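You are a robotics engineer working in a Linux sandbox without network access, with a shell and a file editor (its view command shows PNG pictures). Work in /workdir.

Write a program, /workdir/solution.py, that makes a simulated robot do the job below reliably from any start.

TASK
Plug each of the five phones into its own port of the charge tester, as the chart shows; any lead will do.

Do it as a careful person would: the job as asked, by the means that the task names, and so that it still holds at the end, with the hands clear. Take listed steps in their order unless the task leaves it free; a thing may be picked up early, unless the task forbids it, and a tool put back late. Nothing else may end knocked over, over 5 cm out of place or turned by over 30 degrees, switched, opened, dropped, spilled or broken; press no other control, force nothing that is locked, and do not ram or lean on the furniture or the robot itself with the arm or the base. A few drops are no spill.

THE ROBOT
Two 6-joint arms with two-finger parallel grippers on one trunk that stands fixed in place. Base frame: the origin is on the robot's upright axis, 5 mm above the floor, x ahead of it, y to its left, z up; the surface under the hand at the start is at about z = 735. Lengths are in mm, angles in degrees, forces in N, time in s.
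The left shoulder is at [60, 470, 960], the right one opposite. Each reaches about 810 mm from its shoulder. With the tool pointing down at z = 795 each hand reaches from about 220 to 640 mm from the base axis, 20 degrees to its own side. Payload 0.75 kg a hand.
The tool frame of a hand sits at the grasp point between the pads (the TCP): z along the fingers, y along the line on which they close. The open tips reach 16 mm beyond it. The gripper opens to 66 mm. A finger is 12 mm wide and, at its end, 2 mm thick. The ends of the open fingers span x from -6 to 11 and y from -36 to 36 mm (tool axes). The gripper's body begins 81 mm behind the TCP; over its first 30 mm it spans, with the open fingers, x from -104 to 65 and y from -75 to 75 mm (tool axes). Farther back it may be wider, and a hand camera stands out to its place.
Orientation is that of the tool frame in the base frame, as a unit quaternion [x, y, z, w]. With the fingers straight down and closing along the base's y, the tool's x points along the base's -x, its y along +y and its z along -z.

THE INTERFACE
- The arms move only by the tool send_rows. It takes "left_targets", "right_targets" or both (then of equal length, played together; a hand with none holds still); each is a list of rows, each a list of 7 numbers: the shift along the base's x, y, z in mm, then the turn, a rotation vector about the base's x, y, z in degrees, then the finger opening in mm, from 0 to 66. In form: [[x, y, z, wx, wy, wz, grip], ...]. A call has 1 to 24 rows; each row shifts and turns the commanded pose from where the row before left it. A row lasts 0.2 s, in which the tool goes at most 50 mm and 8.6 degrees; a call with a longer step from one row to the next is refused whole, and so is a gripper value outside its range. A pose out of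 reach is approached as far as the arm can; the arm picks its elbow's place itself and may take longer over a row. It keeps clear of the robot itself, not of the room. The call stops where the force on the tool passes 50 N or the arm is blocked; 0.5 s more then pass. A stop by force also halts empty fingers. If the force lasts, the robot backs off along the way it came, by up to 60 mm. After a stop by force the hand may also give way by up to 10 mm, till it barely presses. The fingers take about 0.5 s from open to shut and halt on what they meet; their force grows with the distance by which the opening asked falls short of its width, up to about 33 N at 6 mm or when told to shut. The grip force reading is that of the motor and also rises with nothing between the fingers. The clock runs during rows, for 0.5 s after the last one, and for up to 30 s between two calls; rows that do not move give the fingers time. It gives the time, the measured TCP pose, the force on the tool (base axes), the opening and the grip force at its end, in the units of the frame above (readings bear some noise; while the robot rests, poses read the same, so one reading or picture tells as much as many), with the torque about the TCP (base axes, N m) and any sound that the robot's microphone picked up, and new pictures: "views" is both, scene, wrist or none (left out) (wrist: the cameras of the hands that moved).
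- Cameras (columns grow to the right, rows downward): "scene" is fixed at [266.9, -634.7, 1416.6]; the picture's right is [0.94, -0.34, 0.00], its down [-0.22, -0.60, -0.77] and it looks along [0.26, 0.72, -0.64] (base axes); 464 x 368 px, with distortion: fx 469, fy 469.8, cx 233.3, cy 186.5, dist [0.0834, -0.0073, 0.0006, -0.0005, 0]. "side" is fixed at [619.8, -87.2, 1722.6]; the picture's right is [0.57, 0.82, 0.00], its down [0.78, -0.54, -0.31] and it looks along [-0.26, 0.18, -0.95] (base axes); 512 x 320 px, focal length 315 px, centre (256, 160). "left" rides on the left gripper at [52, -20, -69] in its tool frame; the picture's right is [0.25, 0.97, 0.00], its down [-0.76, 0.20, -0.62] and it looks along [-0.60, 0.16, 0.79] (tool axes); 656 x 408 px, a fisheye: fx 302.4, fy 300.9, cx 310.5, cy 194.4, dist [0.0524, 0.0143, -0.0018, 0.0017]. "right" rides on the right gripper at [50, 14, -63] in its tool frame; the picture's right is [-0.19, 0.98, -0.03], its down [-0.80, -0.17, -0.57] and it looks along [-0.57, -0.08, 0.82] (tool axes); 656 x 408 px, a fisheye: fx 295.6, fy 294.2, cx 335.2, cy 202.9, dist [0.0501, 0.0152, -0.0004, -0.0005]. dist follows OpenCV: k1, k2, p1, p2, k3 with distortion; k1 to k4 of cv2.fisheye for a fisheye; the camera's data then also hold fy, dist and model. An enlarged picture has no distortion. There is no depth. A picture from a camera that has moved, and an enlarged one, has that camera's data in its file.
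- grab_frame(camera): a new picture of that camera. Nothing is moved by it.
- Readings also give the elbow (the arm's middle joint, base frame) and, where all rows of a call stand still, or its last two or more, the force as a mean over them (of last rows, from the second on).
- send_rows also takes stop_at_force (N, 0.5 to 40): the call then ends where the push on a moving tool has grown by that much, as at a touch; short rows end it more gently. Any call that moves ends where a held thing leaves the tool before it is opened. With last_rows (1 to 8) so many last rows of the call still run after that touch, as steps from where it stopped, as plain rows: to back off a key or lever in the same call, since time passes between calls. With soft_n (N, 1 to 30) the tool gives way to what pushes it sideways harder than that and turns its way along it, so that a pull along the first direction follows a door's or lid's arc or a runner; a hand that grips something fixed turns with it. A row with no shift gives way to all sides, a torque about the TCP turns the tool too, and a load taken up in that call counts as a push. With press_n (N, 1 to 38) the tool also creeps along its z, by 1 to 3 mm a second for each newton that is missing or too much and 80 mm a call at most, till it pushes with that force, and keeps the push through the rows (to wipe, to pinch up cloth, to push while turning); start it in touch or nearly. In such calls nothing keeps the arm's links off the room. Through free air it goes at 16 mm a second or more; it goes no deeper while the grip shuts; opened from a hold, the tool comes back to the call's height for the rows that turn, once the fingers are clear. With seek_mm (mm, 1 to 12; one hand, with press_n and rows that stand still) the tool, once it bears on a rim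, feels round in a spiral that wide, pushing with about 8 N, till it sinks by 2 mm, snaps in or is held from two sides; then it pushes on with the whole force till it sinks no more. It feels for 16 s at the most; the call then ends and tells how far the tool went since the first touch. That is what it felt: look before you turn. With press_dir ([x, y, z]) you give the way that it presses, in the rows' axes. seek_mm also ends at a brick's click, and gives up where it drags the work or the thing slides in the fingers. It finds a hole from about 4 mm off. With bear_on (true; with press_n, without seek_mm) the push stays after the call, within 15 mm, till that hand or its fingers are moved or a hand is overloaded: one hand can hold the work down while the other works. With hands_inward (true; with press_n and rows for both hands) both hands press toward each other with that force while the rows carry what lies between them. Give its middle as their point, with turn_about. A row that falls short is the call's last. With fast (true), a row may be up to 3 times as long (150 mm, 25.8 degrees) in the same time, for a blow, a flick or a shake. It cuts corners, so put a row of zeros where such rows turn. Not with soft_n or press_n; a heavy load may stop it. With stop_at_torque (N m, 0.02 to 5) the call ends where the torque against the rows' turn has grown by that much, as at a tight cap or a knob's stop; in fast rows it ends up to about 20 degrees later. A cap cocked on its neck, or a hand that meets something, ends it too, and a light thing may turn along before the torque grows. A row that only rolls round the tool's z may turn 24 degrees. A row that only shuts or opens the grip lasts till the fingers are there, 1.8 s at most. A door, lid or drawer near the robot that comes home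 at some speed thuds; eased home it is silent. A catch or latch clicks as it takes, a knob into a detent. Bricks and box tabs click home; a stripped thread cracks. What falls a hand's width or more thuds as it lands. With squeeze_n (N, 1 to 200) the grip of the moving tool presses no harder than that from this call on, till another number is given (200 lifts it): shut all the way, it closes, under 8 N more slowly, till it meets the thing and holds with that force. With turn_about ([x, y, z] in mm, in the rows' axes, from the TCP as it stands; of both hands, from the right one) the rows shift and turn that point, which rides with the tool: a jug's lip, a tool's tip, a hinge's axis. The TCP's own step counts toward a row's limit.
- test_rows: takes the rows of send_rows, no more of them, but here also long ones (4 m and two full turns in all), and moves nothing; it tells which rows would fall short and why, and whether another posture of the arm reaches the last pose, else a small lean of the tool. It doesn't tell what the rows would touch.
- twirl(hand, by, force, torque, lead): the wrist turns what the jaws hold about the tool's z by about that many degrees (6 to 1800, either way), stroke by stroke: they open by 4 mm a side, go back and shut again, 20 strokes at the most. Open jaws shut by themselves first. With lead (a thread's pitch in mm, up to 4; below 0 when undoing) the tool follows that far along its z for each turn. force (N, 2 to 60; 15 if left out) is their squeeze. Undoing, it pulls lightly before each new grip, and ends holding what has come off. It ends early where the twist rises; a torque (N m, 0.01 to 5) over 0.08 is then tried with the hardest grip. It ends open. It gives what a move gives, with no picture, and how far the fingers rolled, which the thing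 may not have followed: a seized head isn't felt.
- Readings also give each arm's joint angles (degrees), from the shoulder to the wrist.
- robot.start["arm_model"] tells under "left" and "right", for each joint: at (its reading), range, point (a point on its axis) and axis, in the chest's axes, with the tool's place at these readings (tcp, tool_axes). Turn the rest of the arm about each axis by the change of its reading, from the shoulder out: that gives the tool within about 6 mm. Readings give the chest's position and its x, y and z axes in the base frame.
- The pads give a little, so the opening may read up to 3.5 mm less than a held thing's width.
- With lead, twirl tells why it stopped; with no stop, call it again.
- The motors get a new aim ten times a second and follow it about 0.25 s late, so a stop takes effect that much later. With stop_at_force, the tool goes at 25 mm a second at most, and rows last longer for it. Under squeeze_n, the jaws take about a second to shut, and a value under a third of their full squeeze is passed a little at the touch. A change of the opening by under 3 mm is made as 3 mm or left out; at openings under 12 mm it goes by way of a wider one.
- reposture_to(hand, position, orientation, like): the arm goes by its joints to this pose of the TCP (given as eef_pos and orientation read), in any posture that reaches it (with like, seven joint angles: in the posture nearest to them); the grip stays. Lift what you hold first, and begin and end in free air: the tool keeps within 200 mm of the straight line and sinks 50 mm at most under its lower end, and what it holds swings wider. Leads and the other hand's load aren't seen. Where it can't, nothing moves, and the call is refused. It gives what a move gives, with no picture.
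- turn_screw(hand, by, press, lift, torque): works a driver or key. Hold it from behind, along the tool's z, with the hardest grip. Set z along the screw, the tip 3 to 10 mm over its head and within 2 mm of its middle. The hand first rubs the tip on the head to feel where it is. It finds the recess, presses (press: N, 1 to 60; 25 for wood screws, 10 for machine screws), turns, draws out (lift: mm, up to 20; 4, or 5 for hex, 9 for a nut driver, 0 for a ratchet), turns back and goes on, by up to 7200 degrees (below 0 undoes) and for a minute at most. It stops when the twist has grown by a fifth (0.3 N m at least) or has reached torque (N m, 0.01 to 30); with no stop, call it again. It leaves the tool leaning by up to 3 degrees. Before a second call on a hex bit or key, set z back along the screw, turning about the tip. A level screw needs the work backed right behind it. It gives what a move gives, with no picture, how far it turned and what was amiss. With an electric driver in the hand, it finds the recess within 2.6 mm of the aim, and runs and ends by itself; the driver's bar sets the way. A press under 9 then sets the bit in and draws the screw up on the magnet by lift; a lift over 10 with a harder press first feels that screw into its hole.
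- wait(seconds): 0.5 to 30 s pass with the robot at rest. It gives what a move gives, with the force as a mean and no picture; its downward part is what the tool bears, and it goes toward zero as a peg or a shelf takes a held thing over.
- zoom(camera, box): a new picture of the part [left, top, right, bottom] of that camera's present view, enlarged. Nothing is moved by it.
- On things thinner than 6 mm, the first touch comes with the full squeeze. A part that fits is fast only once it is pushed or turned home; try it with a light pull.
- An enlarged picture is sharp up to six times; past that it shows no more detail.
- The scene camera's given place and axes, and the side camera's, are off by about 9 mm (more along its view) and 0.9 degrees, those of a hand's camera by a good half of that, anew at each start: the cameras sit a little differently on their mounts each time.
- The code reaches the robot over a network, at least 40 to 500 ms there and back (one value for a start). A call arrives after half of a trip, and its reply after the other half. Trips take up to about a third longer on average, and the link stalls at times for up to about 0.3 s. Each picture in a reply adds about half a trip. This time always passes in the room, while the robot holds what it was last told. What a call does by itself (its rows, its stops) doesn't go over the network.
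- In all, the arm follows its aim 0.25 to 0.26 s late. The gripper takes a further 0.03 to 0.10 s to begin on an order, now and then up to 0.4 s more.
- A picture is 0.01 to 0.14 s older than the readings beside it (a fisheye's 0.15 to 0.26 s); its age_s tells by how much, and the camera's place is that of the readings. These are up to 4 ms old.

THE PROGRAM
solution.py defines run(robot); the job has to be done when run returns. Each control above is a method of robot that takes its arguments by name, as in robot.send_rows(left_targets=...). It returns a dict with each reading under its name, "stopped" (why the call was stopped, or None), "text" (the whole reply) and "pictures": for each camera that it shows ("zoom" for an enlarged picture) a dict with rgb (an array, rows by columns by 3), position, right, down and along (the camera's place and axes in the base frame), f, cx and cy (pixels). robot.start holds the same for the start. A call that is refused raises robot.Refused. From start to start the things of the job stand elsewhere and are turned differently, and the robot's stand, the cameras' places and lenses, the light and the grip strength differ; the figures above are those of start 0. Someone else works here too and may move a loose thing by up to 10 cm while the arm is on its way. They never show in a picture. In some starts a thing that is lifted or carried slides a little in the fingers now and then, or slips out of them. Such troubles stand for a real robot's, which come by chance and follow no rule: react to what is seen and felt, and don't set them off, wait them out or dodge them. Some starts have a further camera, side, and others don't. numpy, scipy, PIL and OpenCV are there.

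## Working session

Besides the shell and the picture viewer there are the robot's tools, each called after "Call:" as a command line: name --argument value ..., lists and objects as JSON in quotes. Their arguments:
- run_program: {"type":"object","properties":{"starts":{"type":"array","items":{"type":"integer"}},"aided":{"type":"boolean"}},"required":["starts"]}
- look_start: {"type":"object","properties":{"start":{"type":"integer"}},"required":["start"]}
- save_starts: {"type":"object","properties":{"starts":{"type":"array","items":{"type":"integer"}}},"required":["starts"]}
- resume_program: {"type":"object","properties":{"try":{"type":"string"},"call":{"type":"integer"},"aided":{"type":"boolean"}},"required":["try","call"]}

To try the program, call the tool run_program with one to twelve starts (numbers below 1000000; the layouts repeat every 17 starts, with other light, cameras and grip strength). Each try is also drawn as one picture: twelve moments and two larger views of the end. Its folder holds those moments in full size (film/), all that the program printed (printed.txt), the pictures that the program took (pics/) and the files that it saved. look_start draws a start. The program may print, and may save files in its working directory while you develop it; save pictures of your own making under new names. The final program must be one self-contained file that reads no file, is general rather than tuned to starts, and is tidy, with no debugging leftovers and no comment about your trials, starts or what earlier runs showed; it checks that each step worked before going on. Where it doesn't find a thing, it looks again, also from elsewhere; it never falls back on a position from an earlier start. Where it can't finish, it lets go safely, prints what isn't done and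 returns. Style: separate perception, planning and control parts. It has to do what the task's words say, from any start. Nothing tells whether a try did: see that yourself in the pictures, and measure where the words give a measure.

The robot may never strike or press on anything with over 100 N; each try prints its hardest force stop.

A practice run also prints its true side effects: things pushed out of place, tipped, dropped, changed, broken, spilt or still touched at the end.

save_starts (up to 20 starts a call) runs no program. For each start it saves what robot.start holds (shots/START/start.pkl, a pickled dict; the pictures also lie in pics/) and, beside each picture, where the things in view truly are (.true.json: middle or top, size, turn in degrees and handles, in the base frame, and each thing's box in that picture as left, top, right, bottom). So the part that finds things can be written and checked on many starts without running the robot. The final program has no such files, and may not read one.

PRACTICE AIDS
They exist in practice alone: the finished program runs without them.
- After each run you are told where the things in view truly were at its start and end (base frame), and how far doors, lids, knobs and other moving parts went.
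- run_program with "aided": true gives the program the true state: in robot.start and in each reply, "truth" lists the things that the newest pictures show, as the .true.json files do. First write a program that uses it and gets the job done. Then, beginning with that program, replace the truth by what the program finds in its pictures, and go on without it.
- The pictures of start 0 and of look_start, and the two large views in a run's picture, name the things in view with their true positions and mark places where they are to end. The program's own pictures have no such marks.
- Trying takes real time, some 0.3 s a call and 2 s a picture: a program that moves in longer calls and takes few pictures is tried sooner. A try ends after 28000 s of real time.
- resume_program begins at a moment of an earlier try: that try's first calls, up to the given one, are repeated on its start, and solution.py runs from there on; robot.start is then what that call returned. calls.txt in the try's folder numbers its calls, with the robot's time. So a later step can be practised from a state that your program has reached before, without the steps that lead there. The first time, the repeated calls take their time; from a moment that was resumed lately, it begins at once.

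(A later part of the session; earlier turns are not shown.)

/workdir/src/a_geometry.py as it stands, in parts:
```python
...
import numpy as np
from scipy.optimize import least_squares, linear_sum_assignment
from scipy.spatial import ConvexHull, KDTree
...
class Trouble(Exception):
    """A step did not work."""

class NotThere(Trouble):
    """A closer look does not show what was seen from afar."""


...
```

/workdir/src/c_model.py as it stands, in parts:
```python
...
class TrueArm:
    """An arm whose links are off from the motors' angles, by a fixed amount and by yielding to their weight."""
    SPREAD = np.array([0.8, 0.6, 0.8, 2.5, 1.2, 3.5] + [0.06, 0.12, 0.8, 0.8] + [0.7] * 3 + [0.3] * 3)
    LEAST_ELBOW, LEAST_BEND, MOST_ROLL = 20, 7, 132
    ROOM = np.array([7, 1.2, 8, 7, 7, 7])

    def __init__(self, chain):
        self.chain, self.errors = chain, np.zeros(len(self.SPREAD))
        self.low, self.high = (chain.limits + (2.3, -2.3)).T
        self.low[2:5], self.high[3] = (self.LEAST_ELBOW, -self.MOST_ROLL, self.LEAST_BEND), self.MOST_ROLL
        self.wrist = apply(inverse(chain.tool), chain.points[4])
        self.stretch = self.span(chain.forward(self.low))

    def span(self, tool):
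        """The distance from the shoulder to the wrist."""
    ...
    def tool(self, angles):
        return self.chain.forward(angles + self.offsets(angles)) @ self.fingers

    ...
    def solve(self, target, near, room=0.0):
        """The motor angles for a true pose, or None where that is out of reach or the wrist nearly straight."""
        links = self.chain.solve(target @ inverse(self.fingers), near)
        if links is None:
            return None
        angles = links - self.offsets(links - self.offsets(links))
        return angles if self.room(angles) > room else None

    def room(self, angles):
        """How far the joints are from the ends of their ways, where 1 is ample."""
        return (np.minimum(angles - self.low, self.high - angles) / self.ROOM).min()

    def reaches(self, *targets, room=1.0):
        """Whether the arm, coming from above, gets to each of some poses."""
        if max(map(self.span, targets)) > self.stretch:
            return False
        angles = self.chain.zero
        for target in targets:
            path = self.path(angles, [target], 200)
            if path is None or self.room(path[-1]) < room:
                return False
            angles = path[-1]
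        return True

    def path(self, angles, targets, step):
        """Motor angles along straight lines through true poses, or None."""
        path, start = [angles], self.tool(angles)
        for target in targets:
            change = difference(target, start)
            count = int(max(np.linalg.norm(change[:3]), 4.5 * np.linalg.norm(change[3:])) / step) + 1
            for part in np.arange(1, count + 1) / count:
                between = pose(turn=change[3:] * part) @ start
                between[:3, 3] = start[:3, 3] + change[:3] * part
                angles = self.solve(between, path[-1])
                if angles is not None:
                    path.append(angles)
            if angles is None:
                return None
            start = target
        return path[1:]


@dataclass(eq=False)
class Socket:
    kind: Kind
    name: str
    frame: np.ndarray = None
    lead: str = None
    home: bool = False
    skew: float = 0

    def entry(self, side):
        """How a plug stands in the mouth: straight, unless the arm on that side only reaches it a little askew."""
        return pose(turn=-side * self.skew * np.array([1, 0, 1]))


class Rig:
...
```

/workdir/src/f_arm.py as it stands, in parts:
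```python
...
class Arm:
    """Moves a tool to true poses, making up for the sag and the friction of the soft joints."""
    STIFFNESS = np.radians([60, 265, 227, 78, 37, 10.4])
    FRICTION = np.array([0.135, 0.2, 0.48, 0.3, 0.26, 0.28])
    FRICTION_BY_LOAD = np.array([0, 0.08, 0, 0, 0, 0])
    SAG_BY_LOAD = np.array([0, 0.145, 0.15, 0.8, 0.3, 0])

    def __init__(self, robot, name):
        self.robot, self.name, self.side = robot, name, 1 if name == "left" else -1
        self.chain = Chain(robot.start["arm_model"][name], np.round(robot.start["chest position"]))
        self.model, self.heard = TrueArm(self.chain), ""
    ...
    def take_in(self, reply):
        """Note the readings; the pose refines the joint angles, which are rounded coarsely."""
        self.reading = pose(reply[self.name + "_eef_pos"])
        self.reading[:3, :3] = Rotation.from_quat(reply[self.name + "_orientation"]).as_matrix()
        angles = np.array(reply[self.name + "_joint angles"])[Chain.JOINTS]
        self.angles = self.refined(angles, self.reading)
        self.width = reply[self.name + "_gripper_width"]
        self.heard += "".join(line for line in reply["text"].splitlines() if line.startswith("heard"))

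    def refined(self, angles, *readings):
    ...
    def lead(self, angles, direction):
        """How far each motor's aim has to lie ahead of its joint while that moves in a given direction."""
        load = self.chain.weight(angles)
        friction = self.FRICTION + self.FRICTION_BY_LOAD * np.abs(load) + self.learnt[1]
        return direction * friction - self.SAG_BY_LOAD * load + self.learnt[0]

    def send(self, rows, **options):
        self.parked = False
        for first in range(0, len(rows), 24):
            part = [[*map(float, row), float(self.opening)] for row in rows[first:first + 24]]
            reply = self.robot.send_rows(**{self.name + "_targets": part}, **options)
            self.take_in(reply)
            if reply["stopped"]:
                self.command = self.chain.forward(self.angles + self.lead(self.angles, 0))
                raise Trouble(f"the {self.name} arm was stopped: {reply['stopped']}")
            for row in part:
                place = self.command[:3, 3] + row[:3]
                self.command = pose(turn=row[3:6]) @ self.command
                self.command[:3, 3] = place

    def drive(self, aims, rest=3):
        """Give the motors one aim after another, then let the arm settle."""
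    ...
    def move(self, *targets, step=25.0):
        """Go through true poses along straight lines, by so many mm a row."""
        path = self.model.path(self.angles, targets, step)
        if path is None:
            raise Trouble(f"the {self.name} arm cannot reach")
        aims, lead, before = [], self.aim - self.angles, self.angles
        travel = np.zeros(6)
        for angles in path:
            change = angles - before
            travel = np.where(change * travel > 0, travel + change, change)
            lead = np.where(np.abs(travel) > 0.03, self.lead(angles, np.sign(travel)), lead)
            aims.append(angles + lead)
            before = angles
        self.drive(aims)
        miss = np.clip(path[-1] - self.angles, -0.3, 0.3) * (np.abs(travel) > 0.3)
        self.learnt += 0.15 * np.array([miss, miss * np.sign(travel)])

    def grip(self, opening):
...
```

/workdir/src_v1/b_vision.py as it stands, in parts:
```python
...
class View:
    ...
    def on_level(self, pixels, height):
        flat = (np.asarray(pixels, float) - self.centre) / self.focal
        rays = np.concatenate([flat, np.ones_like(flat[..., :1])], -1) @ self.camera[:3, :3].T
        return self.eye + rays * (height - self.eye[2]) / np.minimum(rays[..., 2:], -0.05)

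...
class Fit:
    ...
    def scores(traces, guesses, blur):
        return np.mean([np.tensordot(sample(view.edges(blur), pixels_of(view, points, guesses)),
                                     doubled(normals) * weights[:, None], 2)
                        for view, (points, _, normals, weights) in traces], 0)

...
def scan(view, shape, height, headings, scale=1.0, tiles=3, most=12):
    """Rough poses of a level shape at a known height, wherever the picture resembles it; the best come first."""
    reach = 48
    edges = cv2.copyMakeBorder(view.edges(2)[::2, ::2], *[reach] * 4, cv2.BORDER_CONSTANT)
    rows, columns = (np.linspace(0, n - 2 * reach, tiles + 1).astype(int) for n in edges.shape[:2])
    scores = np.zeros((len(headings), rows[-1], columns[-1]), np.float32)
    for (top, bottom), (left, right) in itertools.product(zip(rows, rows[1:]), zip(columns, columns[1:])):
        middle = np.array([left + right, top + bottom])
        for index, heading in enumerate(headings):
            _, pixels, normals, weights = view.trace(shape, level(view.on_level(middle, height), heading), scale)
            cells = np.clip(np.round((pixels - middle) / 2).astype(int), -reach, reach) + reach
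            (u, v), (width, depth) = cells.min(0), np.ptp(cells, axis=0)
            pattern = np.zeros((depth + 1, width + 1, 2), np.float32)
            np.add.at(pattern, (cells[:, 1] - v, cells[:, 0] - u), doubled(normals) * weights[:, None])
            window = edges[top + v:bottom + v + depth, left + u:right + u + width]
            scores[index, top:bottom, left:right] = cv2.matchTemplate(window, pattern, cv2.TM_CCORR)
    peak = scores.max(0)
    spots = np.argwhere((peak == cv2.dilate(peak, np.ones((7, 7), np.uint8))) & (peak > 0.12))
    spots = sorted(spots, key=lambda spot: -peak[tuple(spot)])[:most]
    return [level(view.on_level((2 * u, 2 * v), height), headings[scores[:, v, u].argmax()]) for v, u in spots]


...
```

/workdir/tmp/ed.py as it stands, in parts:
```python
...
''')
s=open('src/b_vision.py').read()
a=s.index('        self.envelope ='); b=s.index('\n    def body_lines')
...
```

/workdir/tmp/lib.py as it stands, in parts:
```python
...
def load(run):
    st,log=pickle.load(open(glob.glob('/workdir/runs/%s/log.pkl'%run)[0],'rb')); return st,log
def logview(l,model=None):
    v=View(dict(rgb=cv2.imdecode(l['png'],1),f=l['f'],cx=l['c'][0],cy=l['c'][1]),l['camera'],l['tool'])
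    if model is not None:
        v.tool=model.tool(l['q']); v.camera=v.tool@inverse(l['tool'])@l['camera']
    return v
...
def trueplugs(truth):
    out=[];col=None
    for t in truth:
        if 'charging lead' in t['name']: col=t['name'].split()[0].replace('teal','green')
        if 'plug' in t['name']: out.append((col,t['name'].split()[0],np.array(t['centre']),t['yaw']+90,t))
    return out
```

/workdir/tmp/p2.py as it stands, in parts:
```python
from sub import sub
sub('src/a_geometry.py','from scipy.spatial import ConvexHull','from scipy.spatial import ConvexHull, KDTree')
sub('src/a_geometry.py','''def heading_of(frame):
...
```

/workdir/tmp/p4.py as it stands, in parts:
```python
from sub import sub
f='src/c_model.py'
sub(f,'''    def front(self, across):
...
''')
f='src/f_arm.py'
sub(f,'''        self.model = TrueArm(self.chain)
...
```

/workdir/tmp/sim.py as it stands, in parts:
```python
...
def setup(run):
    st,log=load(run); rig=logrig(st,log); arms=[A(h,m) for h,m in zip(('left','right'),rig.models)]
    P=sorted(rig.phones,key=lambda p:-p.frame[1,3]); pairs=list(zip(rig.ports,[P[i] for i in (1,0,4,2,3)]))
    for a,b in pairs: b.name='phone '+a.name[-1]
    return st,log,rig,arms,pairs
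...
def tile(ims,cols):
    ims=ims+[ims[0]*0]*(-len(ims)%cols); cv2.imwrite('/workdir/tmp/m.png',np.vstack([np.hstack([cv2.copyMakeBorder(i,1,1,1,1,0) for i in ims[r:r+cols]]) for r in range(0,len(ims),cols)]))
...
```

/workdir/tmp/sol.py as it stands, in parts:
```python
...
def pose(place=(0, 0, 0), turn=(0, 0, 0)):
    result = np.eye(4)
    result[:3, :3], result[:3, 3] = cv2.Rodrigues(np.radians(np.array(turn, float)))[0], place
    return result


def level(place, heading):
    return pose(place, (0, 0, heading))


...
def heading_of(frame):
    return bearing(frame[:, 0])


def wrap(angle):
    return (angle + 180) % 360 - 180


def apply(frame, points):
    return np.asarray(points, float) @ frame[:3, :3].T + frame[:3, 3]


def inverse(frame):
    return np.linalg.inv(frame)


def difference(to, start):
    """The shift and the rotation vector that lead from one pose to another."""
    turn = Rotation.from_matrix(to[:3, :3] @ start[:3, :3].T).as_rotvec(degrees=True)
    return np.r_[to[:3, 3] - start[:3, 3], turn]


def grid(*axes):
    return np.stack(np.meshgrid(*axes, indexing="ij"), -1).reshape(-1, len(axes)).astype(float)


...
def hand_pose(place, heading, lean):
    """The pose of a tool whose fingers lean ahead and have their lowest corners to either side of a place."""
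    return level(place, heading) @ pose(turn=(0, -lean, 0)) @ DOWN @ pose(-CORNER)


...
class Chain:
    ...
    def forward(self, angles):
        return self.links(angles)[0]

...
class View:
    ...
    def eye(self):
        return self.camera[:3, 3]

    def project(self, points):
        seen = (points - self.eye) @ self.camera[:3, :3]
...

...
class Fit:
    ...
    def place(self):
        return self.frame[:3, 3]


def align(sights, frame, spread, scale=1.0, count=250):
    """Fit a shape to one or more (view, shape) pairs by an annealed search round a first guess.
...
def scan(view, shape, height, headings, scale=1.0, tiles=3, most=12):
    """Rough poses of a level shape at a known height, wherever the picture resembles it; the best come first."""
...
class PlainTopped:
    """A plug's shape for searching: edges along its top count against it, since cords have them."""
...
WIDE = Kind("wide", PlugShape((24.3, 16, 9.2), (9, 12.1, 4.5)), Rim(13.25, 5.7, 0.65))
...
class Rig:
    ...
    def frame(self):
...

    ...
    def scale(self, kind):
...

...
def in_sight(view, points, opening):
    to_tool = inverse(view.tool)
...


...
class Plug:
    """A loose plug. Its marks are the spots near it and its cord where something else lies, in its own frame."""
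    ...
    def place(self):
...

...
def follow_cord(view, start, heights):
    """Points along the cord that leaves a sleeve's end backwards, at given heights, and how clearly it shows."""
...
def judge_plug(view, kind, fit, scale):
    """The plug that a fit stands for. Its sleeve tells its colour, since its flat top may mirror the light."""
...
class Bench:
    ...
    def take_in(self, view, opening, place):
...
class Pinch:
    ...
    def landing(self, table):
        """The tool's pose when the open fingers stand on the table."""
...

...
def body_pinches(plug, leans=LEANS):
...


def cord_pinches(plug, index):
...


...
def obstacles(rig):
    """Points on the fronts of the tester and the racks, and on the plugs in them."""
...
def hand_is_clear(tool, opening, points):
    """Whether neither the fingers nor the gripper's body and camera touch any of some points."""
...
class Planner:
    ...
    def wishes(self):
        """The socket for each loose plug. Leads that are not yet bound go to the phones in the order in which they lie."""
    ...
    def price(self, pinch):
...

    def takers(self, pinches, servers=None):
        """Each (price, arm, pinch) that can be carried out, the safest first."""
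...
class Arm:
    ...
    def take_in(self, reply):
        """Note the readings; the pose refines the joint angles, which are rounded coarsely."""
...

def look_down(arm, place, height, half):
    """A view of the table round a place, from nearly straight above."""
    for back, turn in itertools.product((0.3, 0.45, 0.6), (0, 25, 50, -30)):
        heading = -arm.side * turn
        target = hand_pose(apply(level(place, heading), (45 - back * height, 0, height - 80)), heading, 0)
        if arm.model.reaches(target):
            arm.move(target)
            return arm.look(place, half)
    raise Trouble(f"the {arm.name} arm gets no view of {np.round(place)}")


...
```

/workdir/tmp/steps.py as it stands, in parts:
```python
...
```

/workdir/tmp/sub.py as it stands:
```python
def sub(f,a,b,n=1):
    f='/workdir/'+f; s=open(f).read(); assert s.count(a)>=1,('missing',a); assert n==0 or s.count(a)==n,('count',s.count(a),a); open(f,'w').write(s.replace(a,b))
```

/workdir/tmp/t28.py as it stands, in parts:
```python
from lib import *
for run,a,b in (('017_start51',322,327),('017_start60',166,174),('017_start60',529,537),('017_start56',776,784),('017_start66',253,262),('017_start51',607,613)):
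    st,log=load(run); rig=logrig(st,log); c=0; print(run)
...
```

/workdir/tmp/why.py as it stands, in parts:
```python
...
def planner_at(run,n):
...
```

```bash
cd /workdir/tmp && cat > missed.py <<'E'
# missed.py RUN... -> crops of truly loose plugs that were central in a top view but not detected
from steps import *
ims=[]; tot=0
for run in sys.argv[1:]:
    st,log,rig,arms,pairs=setup(run); seen=[]
    for l in log:
        if l['kind']=='view' and l['tag']=='look_down':
            F=[x for x in log if x['kind']=='fit' and x['what']=='top' and x['view']==l['index']]; v=None
            for col,k,c,yaw,t in trueplugs(l['truth']):
                if c[2]>rig.table+28 or np.linalg.norm((c-l['place'])[:2])>100: continue
                v=v or logview(l); tot+=1
                if not in_sight(v,c+grid((-12,12),(-12,12),(0,)),l['width']).all(): continue
                m=[x for x in F if np.linalg.norm((x['frame'][:3,3]-c)[:2])<16 and x['k']==k]
                if (not m or m[0]['merit']<.4) and sum(np.linalg.norm(c-q)<15 for q in seen)<3:
                    seen.append(c); u=v.project(c); M=cv2.getRotationMatrix2D((float(u[0]),float(u[1])),0,1.1); M[:,2]+=70-u
                    im=cv2.warpAffine(bgr(v),M,(140,140)); cv2.putText(im,'%s/%d %s %s'%(run[-2:],l['index'],k[0],'%.2f'%m[0]['merit'] if m else ''),(2,12),0,.4,(0,255,255),1); ims.append(im)
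print(len(ims),tot); tile(ims[:54],9)
E
python3 missed.py 017_start{51,52,54,56,60,62,65,66}
```

```text
47 775
```

View /workdir/tmp/m.png

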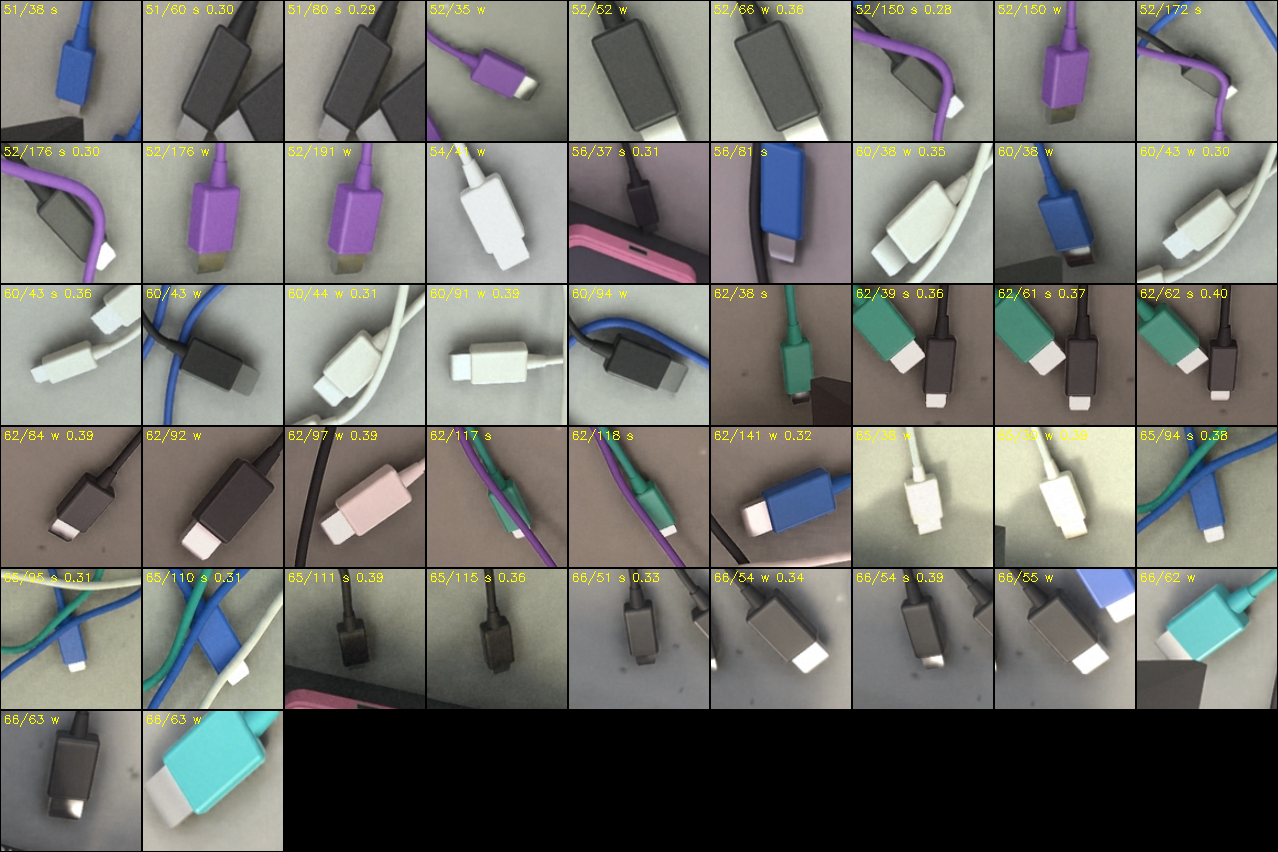

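```bash
cd /workdir/tmp && cat > t33.py <<'E'
from steps import *
for run,i,col,k in (('52',176,'purple','wide'),('52',52,'black','wide'),('62',92,'black','wide'),('66',63,'black','wide'),('66',55,'black','wide'),('54',41,'white','wide'),('52',35,'purple','wide')):
    st,log,rig,arms,pairs=setup('017_start'+run); l=[l for l in log if l['kind']=='view' and l['index']==i][0]; v=logview(l)
    for c,kk,p,yaw,t in trueplugs(l['truth']):
        if (c,kk)==(col,k):
            f=level((*p[:2],rig.table+4.6*rig.scale(WIDE)),yaw); best=max((align([(v,WIDE.plug)],f@pose((x,0,0),(r,0,tt)),[3,3,1,8,5,6,.005],rig.scale(WIDE)) for r in (0,30,-30) for tt,x in ((0,0),(180,0))),key=lambda f:f.quality)
            flat=align([(v,PlainTopped(WIDE.plug))],level((*best.place[:2],f[2,3]),heading_of(best.frame)),[3,3,0,0,0,6,.015],rig.scale(WIDE)); pl=judge_plug(v,WIDE,flat,1)
            print(run,i,{a:b for a,b in t.items() if a not in('box','name')},'q %.2f'%best.quality,difference(inverse(level(f[:3,3],heading_of(best.frame)))@best.frame,np.eye(4)).round(),'flat %.2f %.2f'%(flat.quality,pl.merit),pl.colour,'cord %.2f'%follow_cord(v,pl.frame@pose((-20,0,0)),[rig.table+2.5]*20)[1])
st,log,rig,arms,pairs=setup('017_start60'); V=[l for l in log if l['kind']=='view' and l['index']>=117]; ims=[]
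for l in V:
    for c,kk,p,yaw,t in trueplugs(l['truth']):
        if (c,kk)==('blue','wide') and np.linalg.norm((p-l['place'])[:2])<110:
            v=logview(l); u=v.project(p); M=cv2.getRotationMatrix2D((float(u[0]),float(u[1])),0,.9); M[:,2]+=100-u
            im=cv2.warpAffine(bgr(v),M,(200,200)); cv2.putText(im,'%d %s'%(l['index'],apply(inverse(rig.frame),p).round()),(2,12),0,.4,(0,255,255),1); ims.append(im)
tile(ims[:12],6)
E
python3 t33.py
```

```text
52 176 {'centre': [471.0, 85.0, 750.0], 'size': [16.0, 9.0, 42.0], 'yaw': -88.0, 'tilt': 89, 'foot_top_z': [741.0, 758.0]} q 0.63 [  3.   0.  -0. -30.  -2.  -0.] flat 0.42 0.42 purple cord 1.02
52 52 {'centre': [416.0, 14.0, 746.0], 'size': [16.0, 9.0, 42.0], 'yaw': -60.0, 'tilt': 90, 'foot_top_z': [741.0, 751.0]} q 0.61 [ 2. -1.  1. -6.  5.  0.] flat 0.53 0.53 black cord 0.00
62 92 {'centre': [499.0, -135.0, 747.0], 'size': [15.0, 9.0, 40.0], 'yaw': -137.0, 'tilt': 90, 'foot_top_z': [743.0, 751.0]} q 0.56 [-2.  5. -0. -1.  3.  0.] flat 0.51 0.51 black cord 0.22
66 63 {'centre': [494.0, 185.0, 735.0], 'size': [17.0, 9.0, 43.0], 'yaw': -76.0, 'tilt': 90, 'foot_top_z': [730.0, 740.0]} q 0.53 [-5. -0. -1.  5.  1. -0.] flat 0.44 0.44 black cord 0.99
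66 55 {'centre': [451.0, 173.0, 735.0], 'size': [17.0, 9.0, 43.0], 'yaw': -32.0, 'tilt': 89, 'foot_top_z': [730.0, 740.0]} q 0.39 [-5.  5.  2. 15. -4.  1.] flat 0.35 0.23 black cord 0.98
54 41 {'centre': [477.0, 364.0, 739.0], 'size': [17.0, 10.0, 44.0], 'yaw': -46.0, 'tilt': 90, 'foot_top_z': [735.0, 744.0]} q 0.61 [-1. -2.  0. -4. -3. -0.] flat 0.51 0.45 white cord 1.11
52 35 {'centre': [481.0, -203.0, 746.0], 'size': [16.0, 9.0, 42.0], 'yaw': -42.0, 'tilt': 90, 'foot_top_z': [741.0, 751.0]} q 0.55 [ 1. -1. -0.  0.  4. -0.] flat 0.48 0.48 purple cord 1.33
```

View /workdir/tmp/m.png

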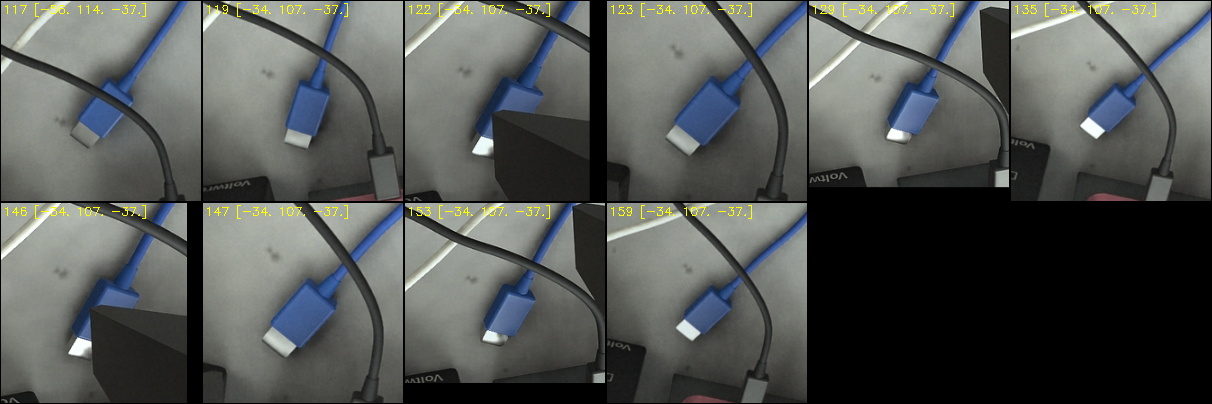

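```bash
cd /workdir/tmp && cat > t34.py <<'E'
from why import *
for run,i,col,k in (('52',176,'purple','wide'),('52',52,'black','wide'),('62',92,'black','wide'),('66',63,'black','wide'),('66',55,'black','wide'),('54',41,'white','wide'),('52',35,'purple','wide'),('60',43,'black','wide'),('60',94,'black','wide'),('65',38,'white','wide')):
    st,log,rig,arms,pairs=setup('017_start'+run); l=[l for l in log if l['kind']=='view' and l['index']==i][0]; v=logview(l)
    for c,kk,p,yaw,t in trueplugs(l['truth']):
        if (c,kk)==(col,k):
            sc=rig.scale(WIDE); S=scan(v,PlainTopped(WIDE.plug),rig.table+4.6*sc,np.arange(-180,180,10),sc,4,99)
            print(run,i,v.project(p).round(),v.size,[(x['k'],x['col'],round(x['merit'],2)) for x in log if x['kind']=='fit' and x['what']=='top' and x['view']==i and np.linalg.norm(x['frame'][:3,3]-p)<20],[(j,round(wrap(heading_of(f)-yaw))) for j,f in enumerate(S) if np.linalg.norm(f[:3,3]-p)<14], in_sight(v,Plug(WIDE,'',level(p,yaw),sc).corners,66).all())
pl,b,rig,l=planner_at('017_start60',18); st,log=load('017_start60')
for x in log:
    if x['kind']=='view' and x['index'] in (119,): b.take_in(logview(x),x['width'],x['place'])
w=pl.wishes(); print([(str(p),s.name) for p,s in w.items()])
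for p,s in w.items():
    for q in body_pinches(p,(0,10,22,34,45)): print(q.spot[0,3],q.lean,hand_is_clear(q.landing(rig.table),q.opening,obstacles(rig)),round(pl.price(q),1),end=' | ')
    print([round(pl.price(cord_pinches(p,i)[0]),1) for i in range(3,16)], [len(list(pl.takers(cord_pinches(p,i)))) for i in range(3,16)])
E
python3 t34.py
```

```text
52 176 [346. 314.] [656 656] [('slim', 'purple', np.float64(0.47))] [(2, -2), (3, 8), (9, -82), (14, 8)] True
52 52 [168.  72.] [656 656] [] [(1, 0), (4, -180), (6, -170), (26, 90), (33, 90), (52, -10), (73, -150)] False
62 92 [585. 299.] [656 656] [('slim', 'black', np.float64(0.3))] [(5, -3), (15, -3), (88, -133)] True
66 63 [402. 461.] [656 656] [] [(2, -94), (5, -4)] True
66 55 [295. 473.] [656 656] [] [(36, -8), (50, 82), (78, -118)] True
54 41 [379. 339.] [656 656] [] [(0, 96), (6, 6), (41, -124)] True
52 35 [351. 467.] [656 656] [('slim', 'purple', np.float64(0.53))] [(1, 2), (10, -8)] True
60 43 [279. 430.] [656 656] [('slim', 'black', np.float64(0.5))] [(1, -2), (3, 88), (9, -172), (11, 88), (26, 58)] True
60 94 [453. 440.] [656 656] [('slim', 'black', np.float64(0.47))] [(0, 2), (5, 92), (8, 92), (20, -8), (27, 122), (57, 62)] True
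65 38 [457. 486.] [656 656] [] [(8, 94), (27, 174)] True
[('blue wide plug', 'port 1')]
-3.0 0 False 8.0 | -3.0 10 False 8.0 | -3.0 22 False 8.0 | -3.0 34 False 8.0 | -3.0 45 False 8.0 | -7.0 0 False 8.0 | -7.0 10 False 8.0 | -7.0 22 False 8.0 | -7.0 34 False 8.0 | -7.0 45 False 8.0 | 0.0 0 False 8.0 | 0.0 10 False 8.0 | 0.0 22 False 8.0 | 0.0 34 False 8.0 | 0.0 45 False 8.0 | [np.float64(14.4), np.float64(10.2), np.float64(13.4), np.float64(16.0), np.float64(16.8), np.float64(24.0), np.float64(24.3), np.float64(28.2), np.float64(24.0), np.float64(20.1), np.float64(17.0), np.float64(18.3), np.float64(19.0)] [2, 3, 3, 3, 3, 4, 4, 4, 4, 4, 4, 4, 4]
```

```bash
cd /workdir/tmp && python3 - <<'E'
from sub import sub
sub('src/c_model.py','''    ROOM = np.array([7, 1.2, 8, 7, 7, 7])
''','''    ROOM = np.array([7, 1.2, 8, 7, 7, 7])
    NEAREST_TO_TRUNK = (262, 0, 810)
''')
sub('src/c_model.py','''        """How far the joints are from the ends of their ways, where 1 is ample."""
        return (np.minimum(angles - self.low, self.high - angles) / self.ROOM).min()
''','''        """How far the joints are from the ends of their ways, and the hand from the trunk, where 1 is ample."""
        ahead = (apply(self.chain.forward(angles), (0, 0, -60)) - self.NEAREST_TO_TRUNK) @ (1, 0, 0.45)
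        return min(ahead / 10, *(np.minimum(angles - self.low, self.high - angles) / self.ROOM))
''')
E
cat > t35.py <<'E'
from why import *
import re
st,log=load('018_start51'); out=[]
for l in log:
    if l['kind']=='test' and "robot's body" in l['text']:
        r=int(re.search(r'\(row (\d+)',l['text']).group(1)); T=hand_pose((l['x0']-10*(r-1),l['y'],l['z']),l['h'],l['lean'])
        out.append((round((apply(T,(0,0,-60))-TrueArm.NEAREST_TO_TRUNK)@(1,0,.45)),r,l['z'],l['lean'],l['h'],l['y']))
print(sorted(out)[::-1][:12]); print(np.percentile([o[0] for o in out if o[2]==737],[10,50,90]))
pl,b,rig,l=planner_at('017_start52',17); st,log=load('017_start52'); i=[k for k,x in enumerate(log) if x['kind']=='step' and x['n']==17][0]
S=[x for x in log[i:i+30] if x['kind']=='send']; q=S[6]['q']; print([s['q'].round() for s in S[5:8]]); M=rig.models[0]
T=rig.ports[1].frame@hand_pose((-62,0,18),0,45); start=M.tool(q); ch=difference(T,start)
for part in np.linspace(0,1,9):
    B=pose(turn=ch[3:]*part)@start; B[:3,3]=start[:3,3]+ch[:3]*part; r=M.chain.solve(B,q); print(None if r is None else r.round(),end=' '); q=r if r is not None and r[4]>7 else q
print(M.path(M.chain.zero,[T],200)[-1], M.chain.limits.T)
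E
python3 t35.py; grep -A8 "^STEP 17" ../runs/017_start52/printed.txt | cut -c1-120
```

```text
[(1, 16, 800, 28, 60, 450), (1, 16, 800, 28, -60, 450), (-1, 14, 800, 45, -50, 450), (-3, 23, 900, 0, -60, 450), (-3, 15, 800, 28, 0, 450), (-6, 10, 737, 45, 0, 250), (-6, 10, 737, 45, 0, 150), (-6, 10, 737, 45, 0, 50), (-6, 4, 737, 45, 0, -50), (-7, 14, 737, 28, -60, 450), (-7, 14, 737, 28, -60, 350), (-7, 14, 737, 28, -60, 250)]
[-23.  -17.   -6.2]
[array([  22.,   35.,  120.,   91.,   38., -143.]), array([  23.,   25.,  123.,   82.,   39., -131.]), array([  24.,   18.,  127.,   80.,   38., -127.])]
[  22.   25.  122.   83.   39. -131.] [  29.   25.  123.   97.   30. -131.] [  36.   25.  121.  115.   20. -135.] [  43.   27.  117.  147.   11. -153.] [  49.   30.  111.  223.    8. -217.] [  54.   34.  103.  273.   16. -256.] [  59.   39.   91.  292.   28. -265.] [  62.   47.   76.  303.   41. -269.] [  64.   57.   55.  310.   57. -271.] [ 64.35  56.56  55.85 -50.54  56.25  88.29] [[-175. -104.    2. -175. -105. -175.]
 [ 175.   70.  178.  175.  126.  175.]]
STEP 17 c512 v112 white wide 0.50 (-107,256,-82) l body@-3 lean 45 [16. 16.] cost 3.7 -> port 2
   lying 112 q 0.72/1 [-0.15 -0.91 -0.14 -0.23  0.85 -0.24]
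   lying 113 q 0.68/1 [-0.41 -0.08  0.33  0.47  0.2   0.11]
   landed 0.9 miss [0.07 0.96] plug z 0.2
   width 15.1 excess -0.04
Trying anew, since the left arm cannot reach.
   seat 114 port 2 None False
  top 115 whi-w:0.52
STEP 18 c533 v116 white wide 0.52 (-64,249,-72) l body@-3 lean 22 [16. 16.] cost 5.4 -> REST(-63,248,-67)
```

```bash
cd /workdir/tmp && python3 - <<'E'
from sub import sub
s=open('/workdir/src/c_model.py').read()
a=s.index("        angles = self.chain.zero\n"); b=s.index("@dataclass(eq=False)\nclass Socket")
s=s[:a]+'''        angles = self.chain.zero
        for target in targets:
            angles = self.line(angles, target, 200)[-1]
            if angles is None or self.room(angles) < room:
                return False
        return True

    def line(self, angles, target, step, righting=0.0):
        """Motor angles along a straight line to a true pose, with None where it is out of reach.

        Half way along, the tool gives up a share of its lean, which keeps the wrist from straightening.
        """
        start, line = self.tool(angles), []
        change = difference(target, start)
        count = int(max(np.linalg.norm(change[:3]), 4.5 * np.linalg.norm(change[3:])) / step) + 1
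        for part in np.arange(1, count + 1) / count:
            between = pose(turn=change[3:] * part) @ start
            lean = np.degrees(np.cross((0, 0, -1), between[:3, 2]))
            between = pose(turn=-lean * righting * 4 * part * (1 - part)) @ between
            between[:3, 3] = start[:3, 3] + change[:3] * part
            line.append(self.solve(between, angles))
            angles = angles if line[-1] is None else line[-1]
        return line

    def path(self, angles, targets, step):
        """Motor angles along straight lines through true poses, or None."""
        path = [angles]
        for target in targets:
            best = []
            for righting in (0, 0.4, 0.8):
                line = self.line(path[-1], target, step, righting)
                if line[-1] is not None:
                    best = max(best, [angles for angles in line if angles is not None], key=len)
                if len(best) == len(line):
                    break
            if not best:
                return None
            path += best
        return path[1:]


'''+s[b:]
open('/workdir/src/c_model.py','w').write(s)

# ---- scan: keep several headings at one place
sub('src/b_vision.py','''    peak = scores.max(0)
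    spots = np.argwhere((peak == cv2.dilate(peak, np.ones((7, 7), np.uint8))) & (peak > 0.12))
    spots = sorted(spots, key=lambda spot: -peak[tuple(spot)])[:most]
    return [level(view.on_level((2 * u, 2 * v), height), headings[scores[:, v, u].argmax()]) for v, u in spots]
''','''    peaks = (scores == maximum_filter(scores, (9, 7, 7), mode=("wrap", "nearest", "nearest"))) & (scores > 0.12)
    spots = np.argwhere(peaks)[np.argsort(-scores[peaks])[:most]]
    return [level(view.on_level((2 * u, 2 * v), height), headings[index]) for index, v, u in spots]
''')
sub('src/a_geometry.py','from scipy.optimize','from scipy.ndimage import maximum_filter\nfrom scipy.optimize')

# ---- arm
sub('src/f_arm.py','np.radians([60, 265','np.radians([66, 265')
sub('src/f_arm.py','''        self.width = reply[self.name + "_gripper_width"]
''','''        self.width = reply[self.name + "_gripper_width"]
        self.force = np.linalg.norm(reply[self.name + "_contact_force"])
''')
sub('src/f_arm.py','''            if reply["stopped"]:
                self.command = self.chain.forward(self.angles + self.lead(self.angles, 0))
                raise Trouble(f"the {self.name} arm was stopped: {reply['stopped']}")
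''','''            if reply["stopped"]:
                self.give_up(f"was {reply['stopped']}")
''')
sub('src/f_arm.py','''    def send(self, rows, **options):
''','''    def give_up(self, reason):
        """The robot has dropped its command and holds the arm where it is."""
        self.command = self.chain.forward(self.angles + self.lead(self.angles, 0))
        raise Stopped(f"the {self.name} arm {reason}")

    def send(self, rows):
''')
sub('src/f_arm.py','''part}, **options)''','''part})''')
sub('src/f_arm.py','''        self.drive(aims)
        miss =''','''        self.drive(aims)
        if np.linalg.norm(difference(self.tool, targets[-1])) > 15:
            self.give_up("did not get where it was sent")
        miss =''')
sub('src/a_geometry.py','''class NotThere(Trouble):''','''class Stopped(Trouble):
    """An arm did not follow its rows to their end."""


class NotThere(Trouble):''')
E
grep -h -o "stopped: .*" ../runs/01[4-7]*/printed.txt | sed 's/[0-9]\+/N/g; s/left\|right/X/g' | sort | uniq -c; sed -i 's/M.path(M.chain.zero,\[T\],200)\[-1\], M.chain.limits.T/np.array(M.path(S[6]["q"],[T],40)).round()/' t35.py; python3 t35.py | tail -10
```

```text
      1 stopped: stopped in row N (X hand): the arm was blocked; the commanded pose is now the measured one.
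      1 stopped: stopped in row N (X hand): the force on the tool passed its limit at N N (the readings are from after the stop); the commanded pose is now the measured one
      5 stopped: stopped in row N (X hand): the force on the tool passed its limit at N N (the readings are from after the stop); the commanded pose is now the measured one.
      2 stopped: stopped in row N (X hand): the held thing X the tool; the commanded pose is now the measured one.
      1 stopped: {reply['stopped']}")
[  22.   25.  122.   83.   39. -131.] [  29.   25.  123.   97.   30. -131.] [  36.   25.  121.  115.   20. -135.] [  43.   27.  117.  147.   11. -153.] [  49.   30.  111.  223.    8. -217.] [  54.   34.  103.  273.   16. -256.] [  59.   39.   91.  292.   28. -265.] [  62.   47.   76.  303.   41. -269.] [  64.   57.   55.  310.   57. -271.] [[  30.   23.  121.   78.   27. -115.]
 [  36.   24.  117.   63.   19.  -88.]
 [  41.   25.  112.   35.   15.  -49.]
 [  45.   28.  106.    7.   17.  -12.]
 [  49.   31.  100.  -10.   21.   15.]
 [  52.   34.   94.  -22.   26.   35.]
 [  55.   38.   87.  -31.   31.   53.]
 [  58.   42.   79.  -39.   37.   68.]
 [  61.   48.   70.  -45.   45.   80.]
 [  64.   57.   56.  -51.   56.   88.]]
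```

```bash
cd /workdir && grep -n "righting" src/c_model.py | head -3; grep -n "maximum_filter" src/*.py; grep -n "give_up\|self.force" src/f_arm.py; grep -n "contrast" src/d_find.py
```

```text
68:    def line(self, angles, target, step, righting=0.0):
79:            between = pose(turn=-lean * righting * 4 * part * (1 - part)) @ between
90:            for righting in (0, 0.4, 0.8):
src/a_geometry.py:14:from scipy.ndimage import maximum_filter
src/b_vision.py:150:    peaks = (scores == maximum_filter(scores, (9, 7, 7), mode=("wrap", "nearest", "nearest"))) & (scores > 0.12)
35:        self.force = np.linalg.norm(reply[self.name + "_contact_force"])
61:    def give_up(self, reason):
73:                self.give_up(f"was {reply['stopped']}")
104:            self.give_up("did not get where it was sent")
243:    contrast = cv2.morphologyEx(image / ground, cv2.MORPH_GRADIENT, np.ones((3, 3))).max(2)
244:    coloured = (share.min(2) < 0.72 * share.max(2)) & (np.ptp(share, axis=2) > 0.15) & (contrast > 0.2)
247:    mask = coloured | plain & (contrast > 0.07)
```

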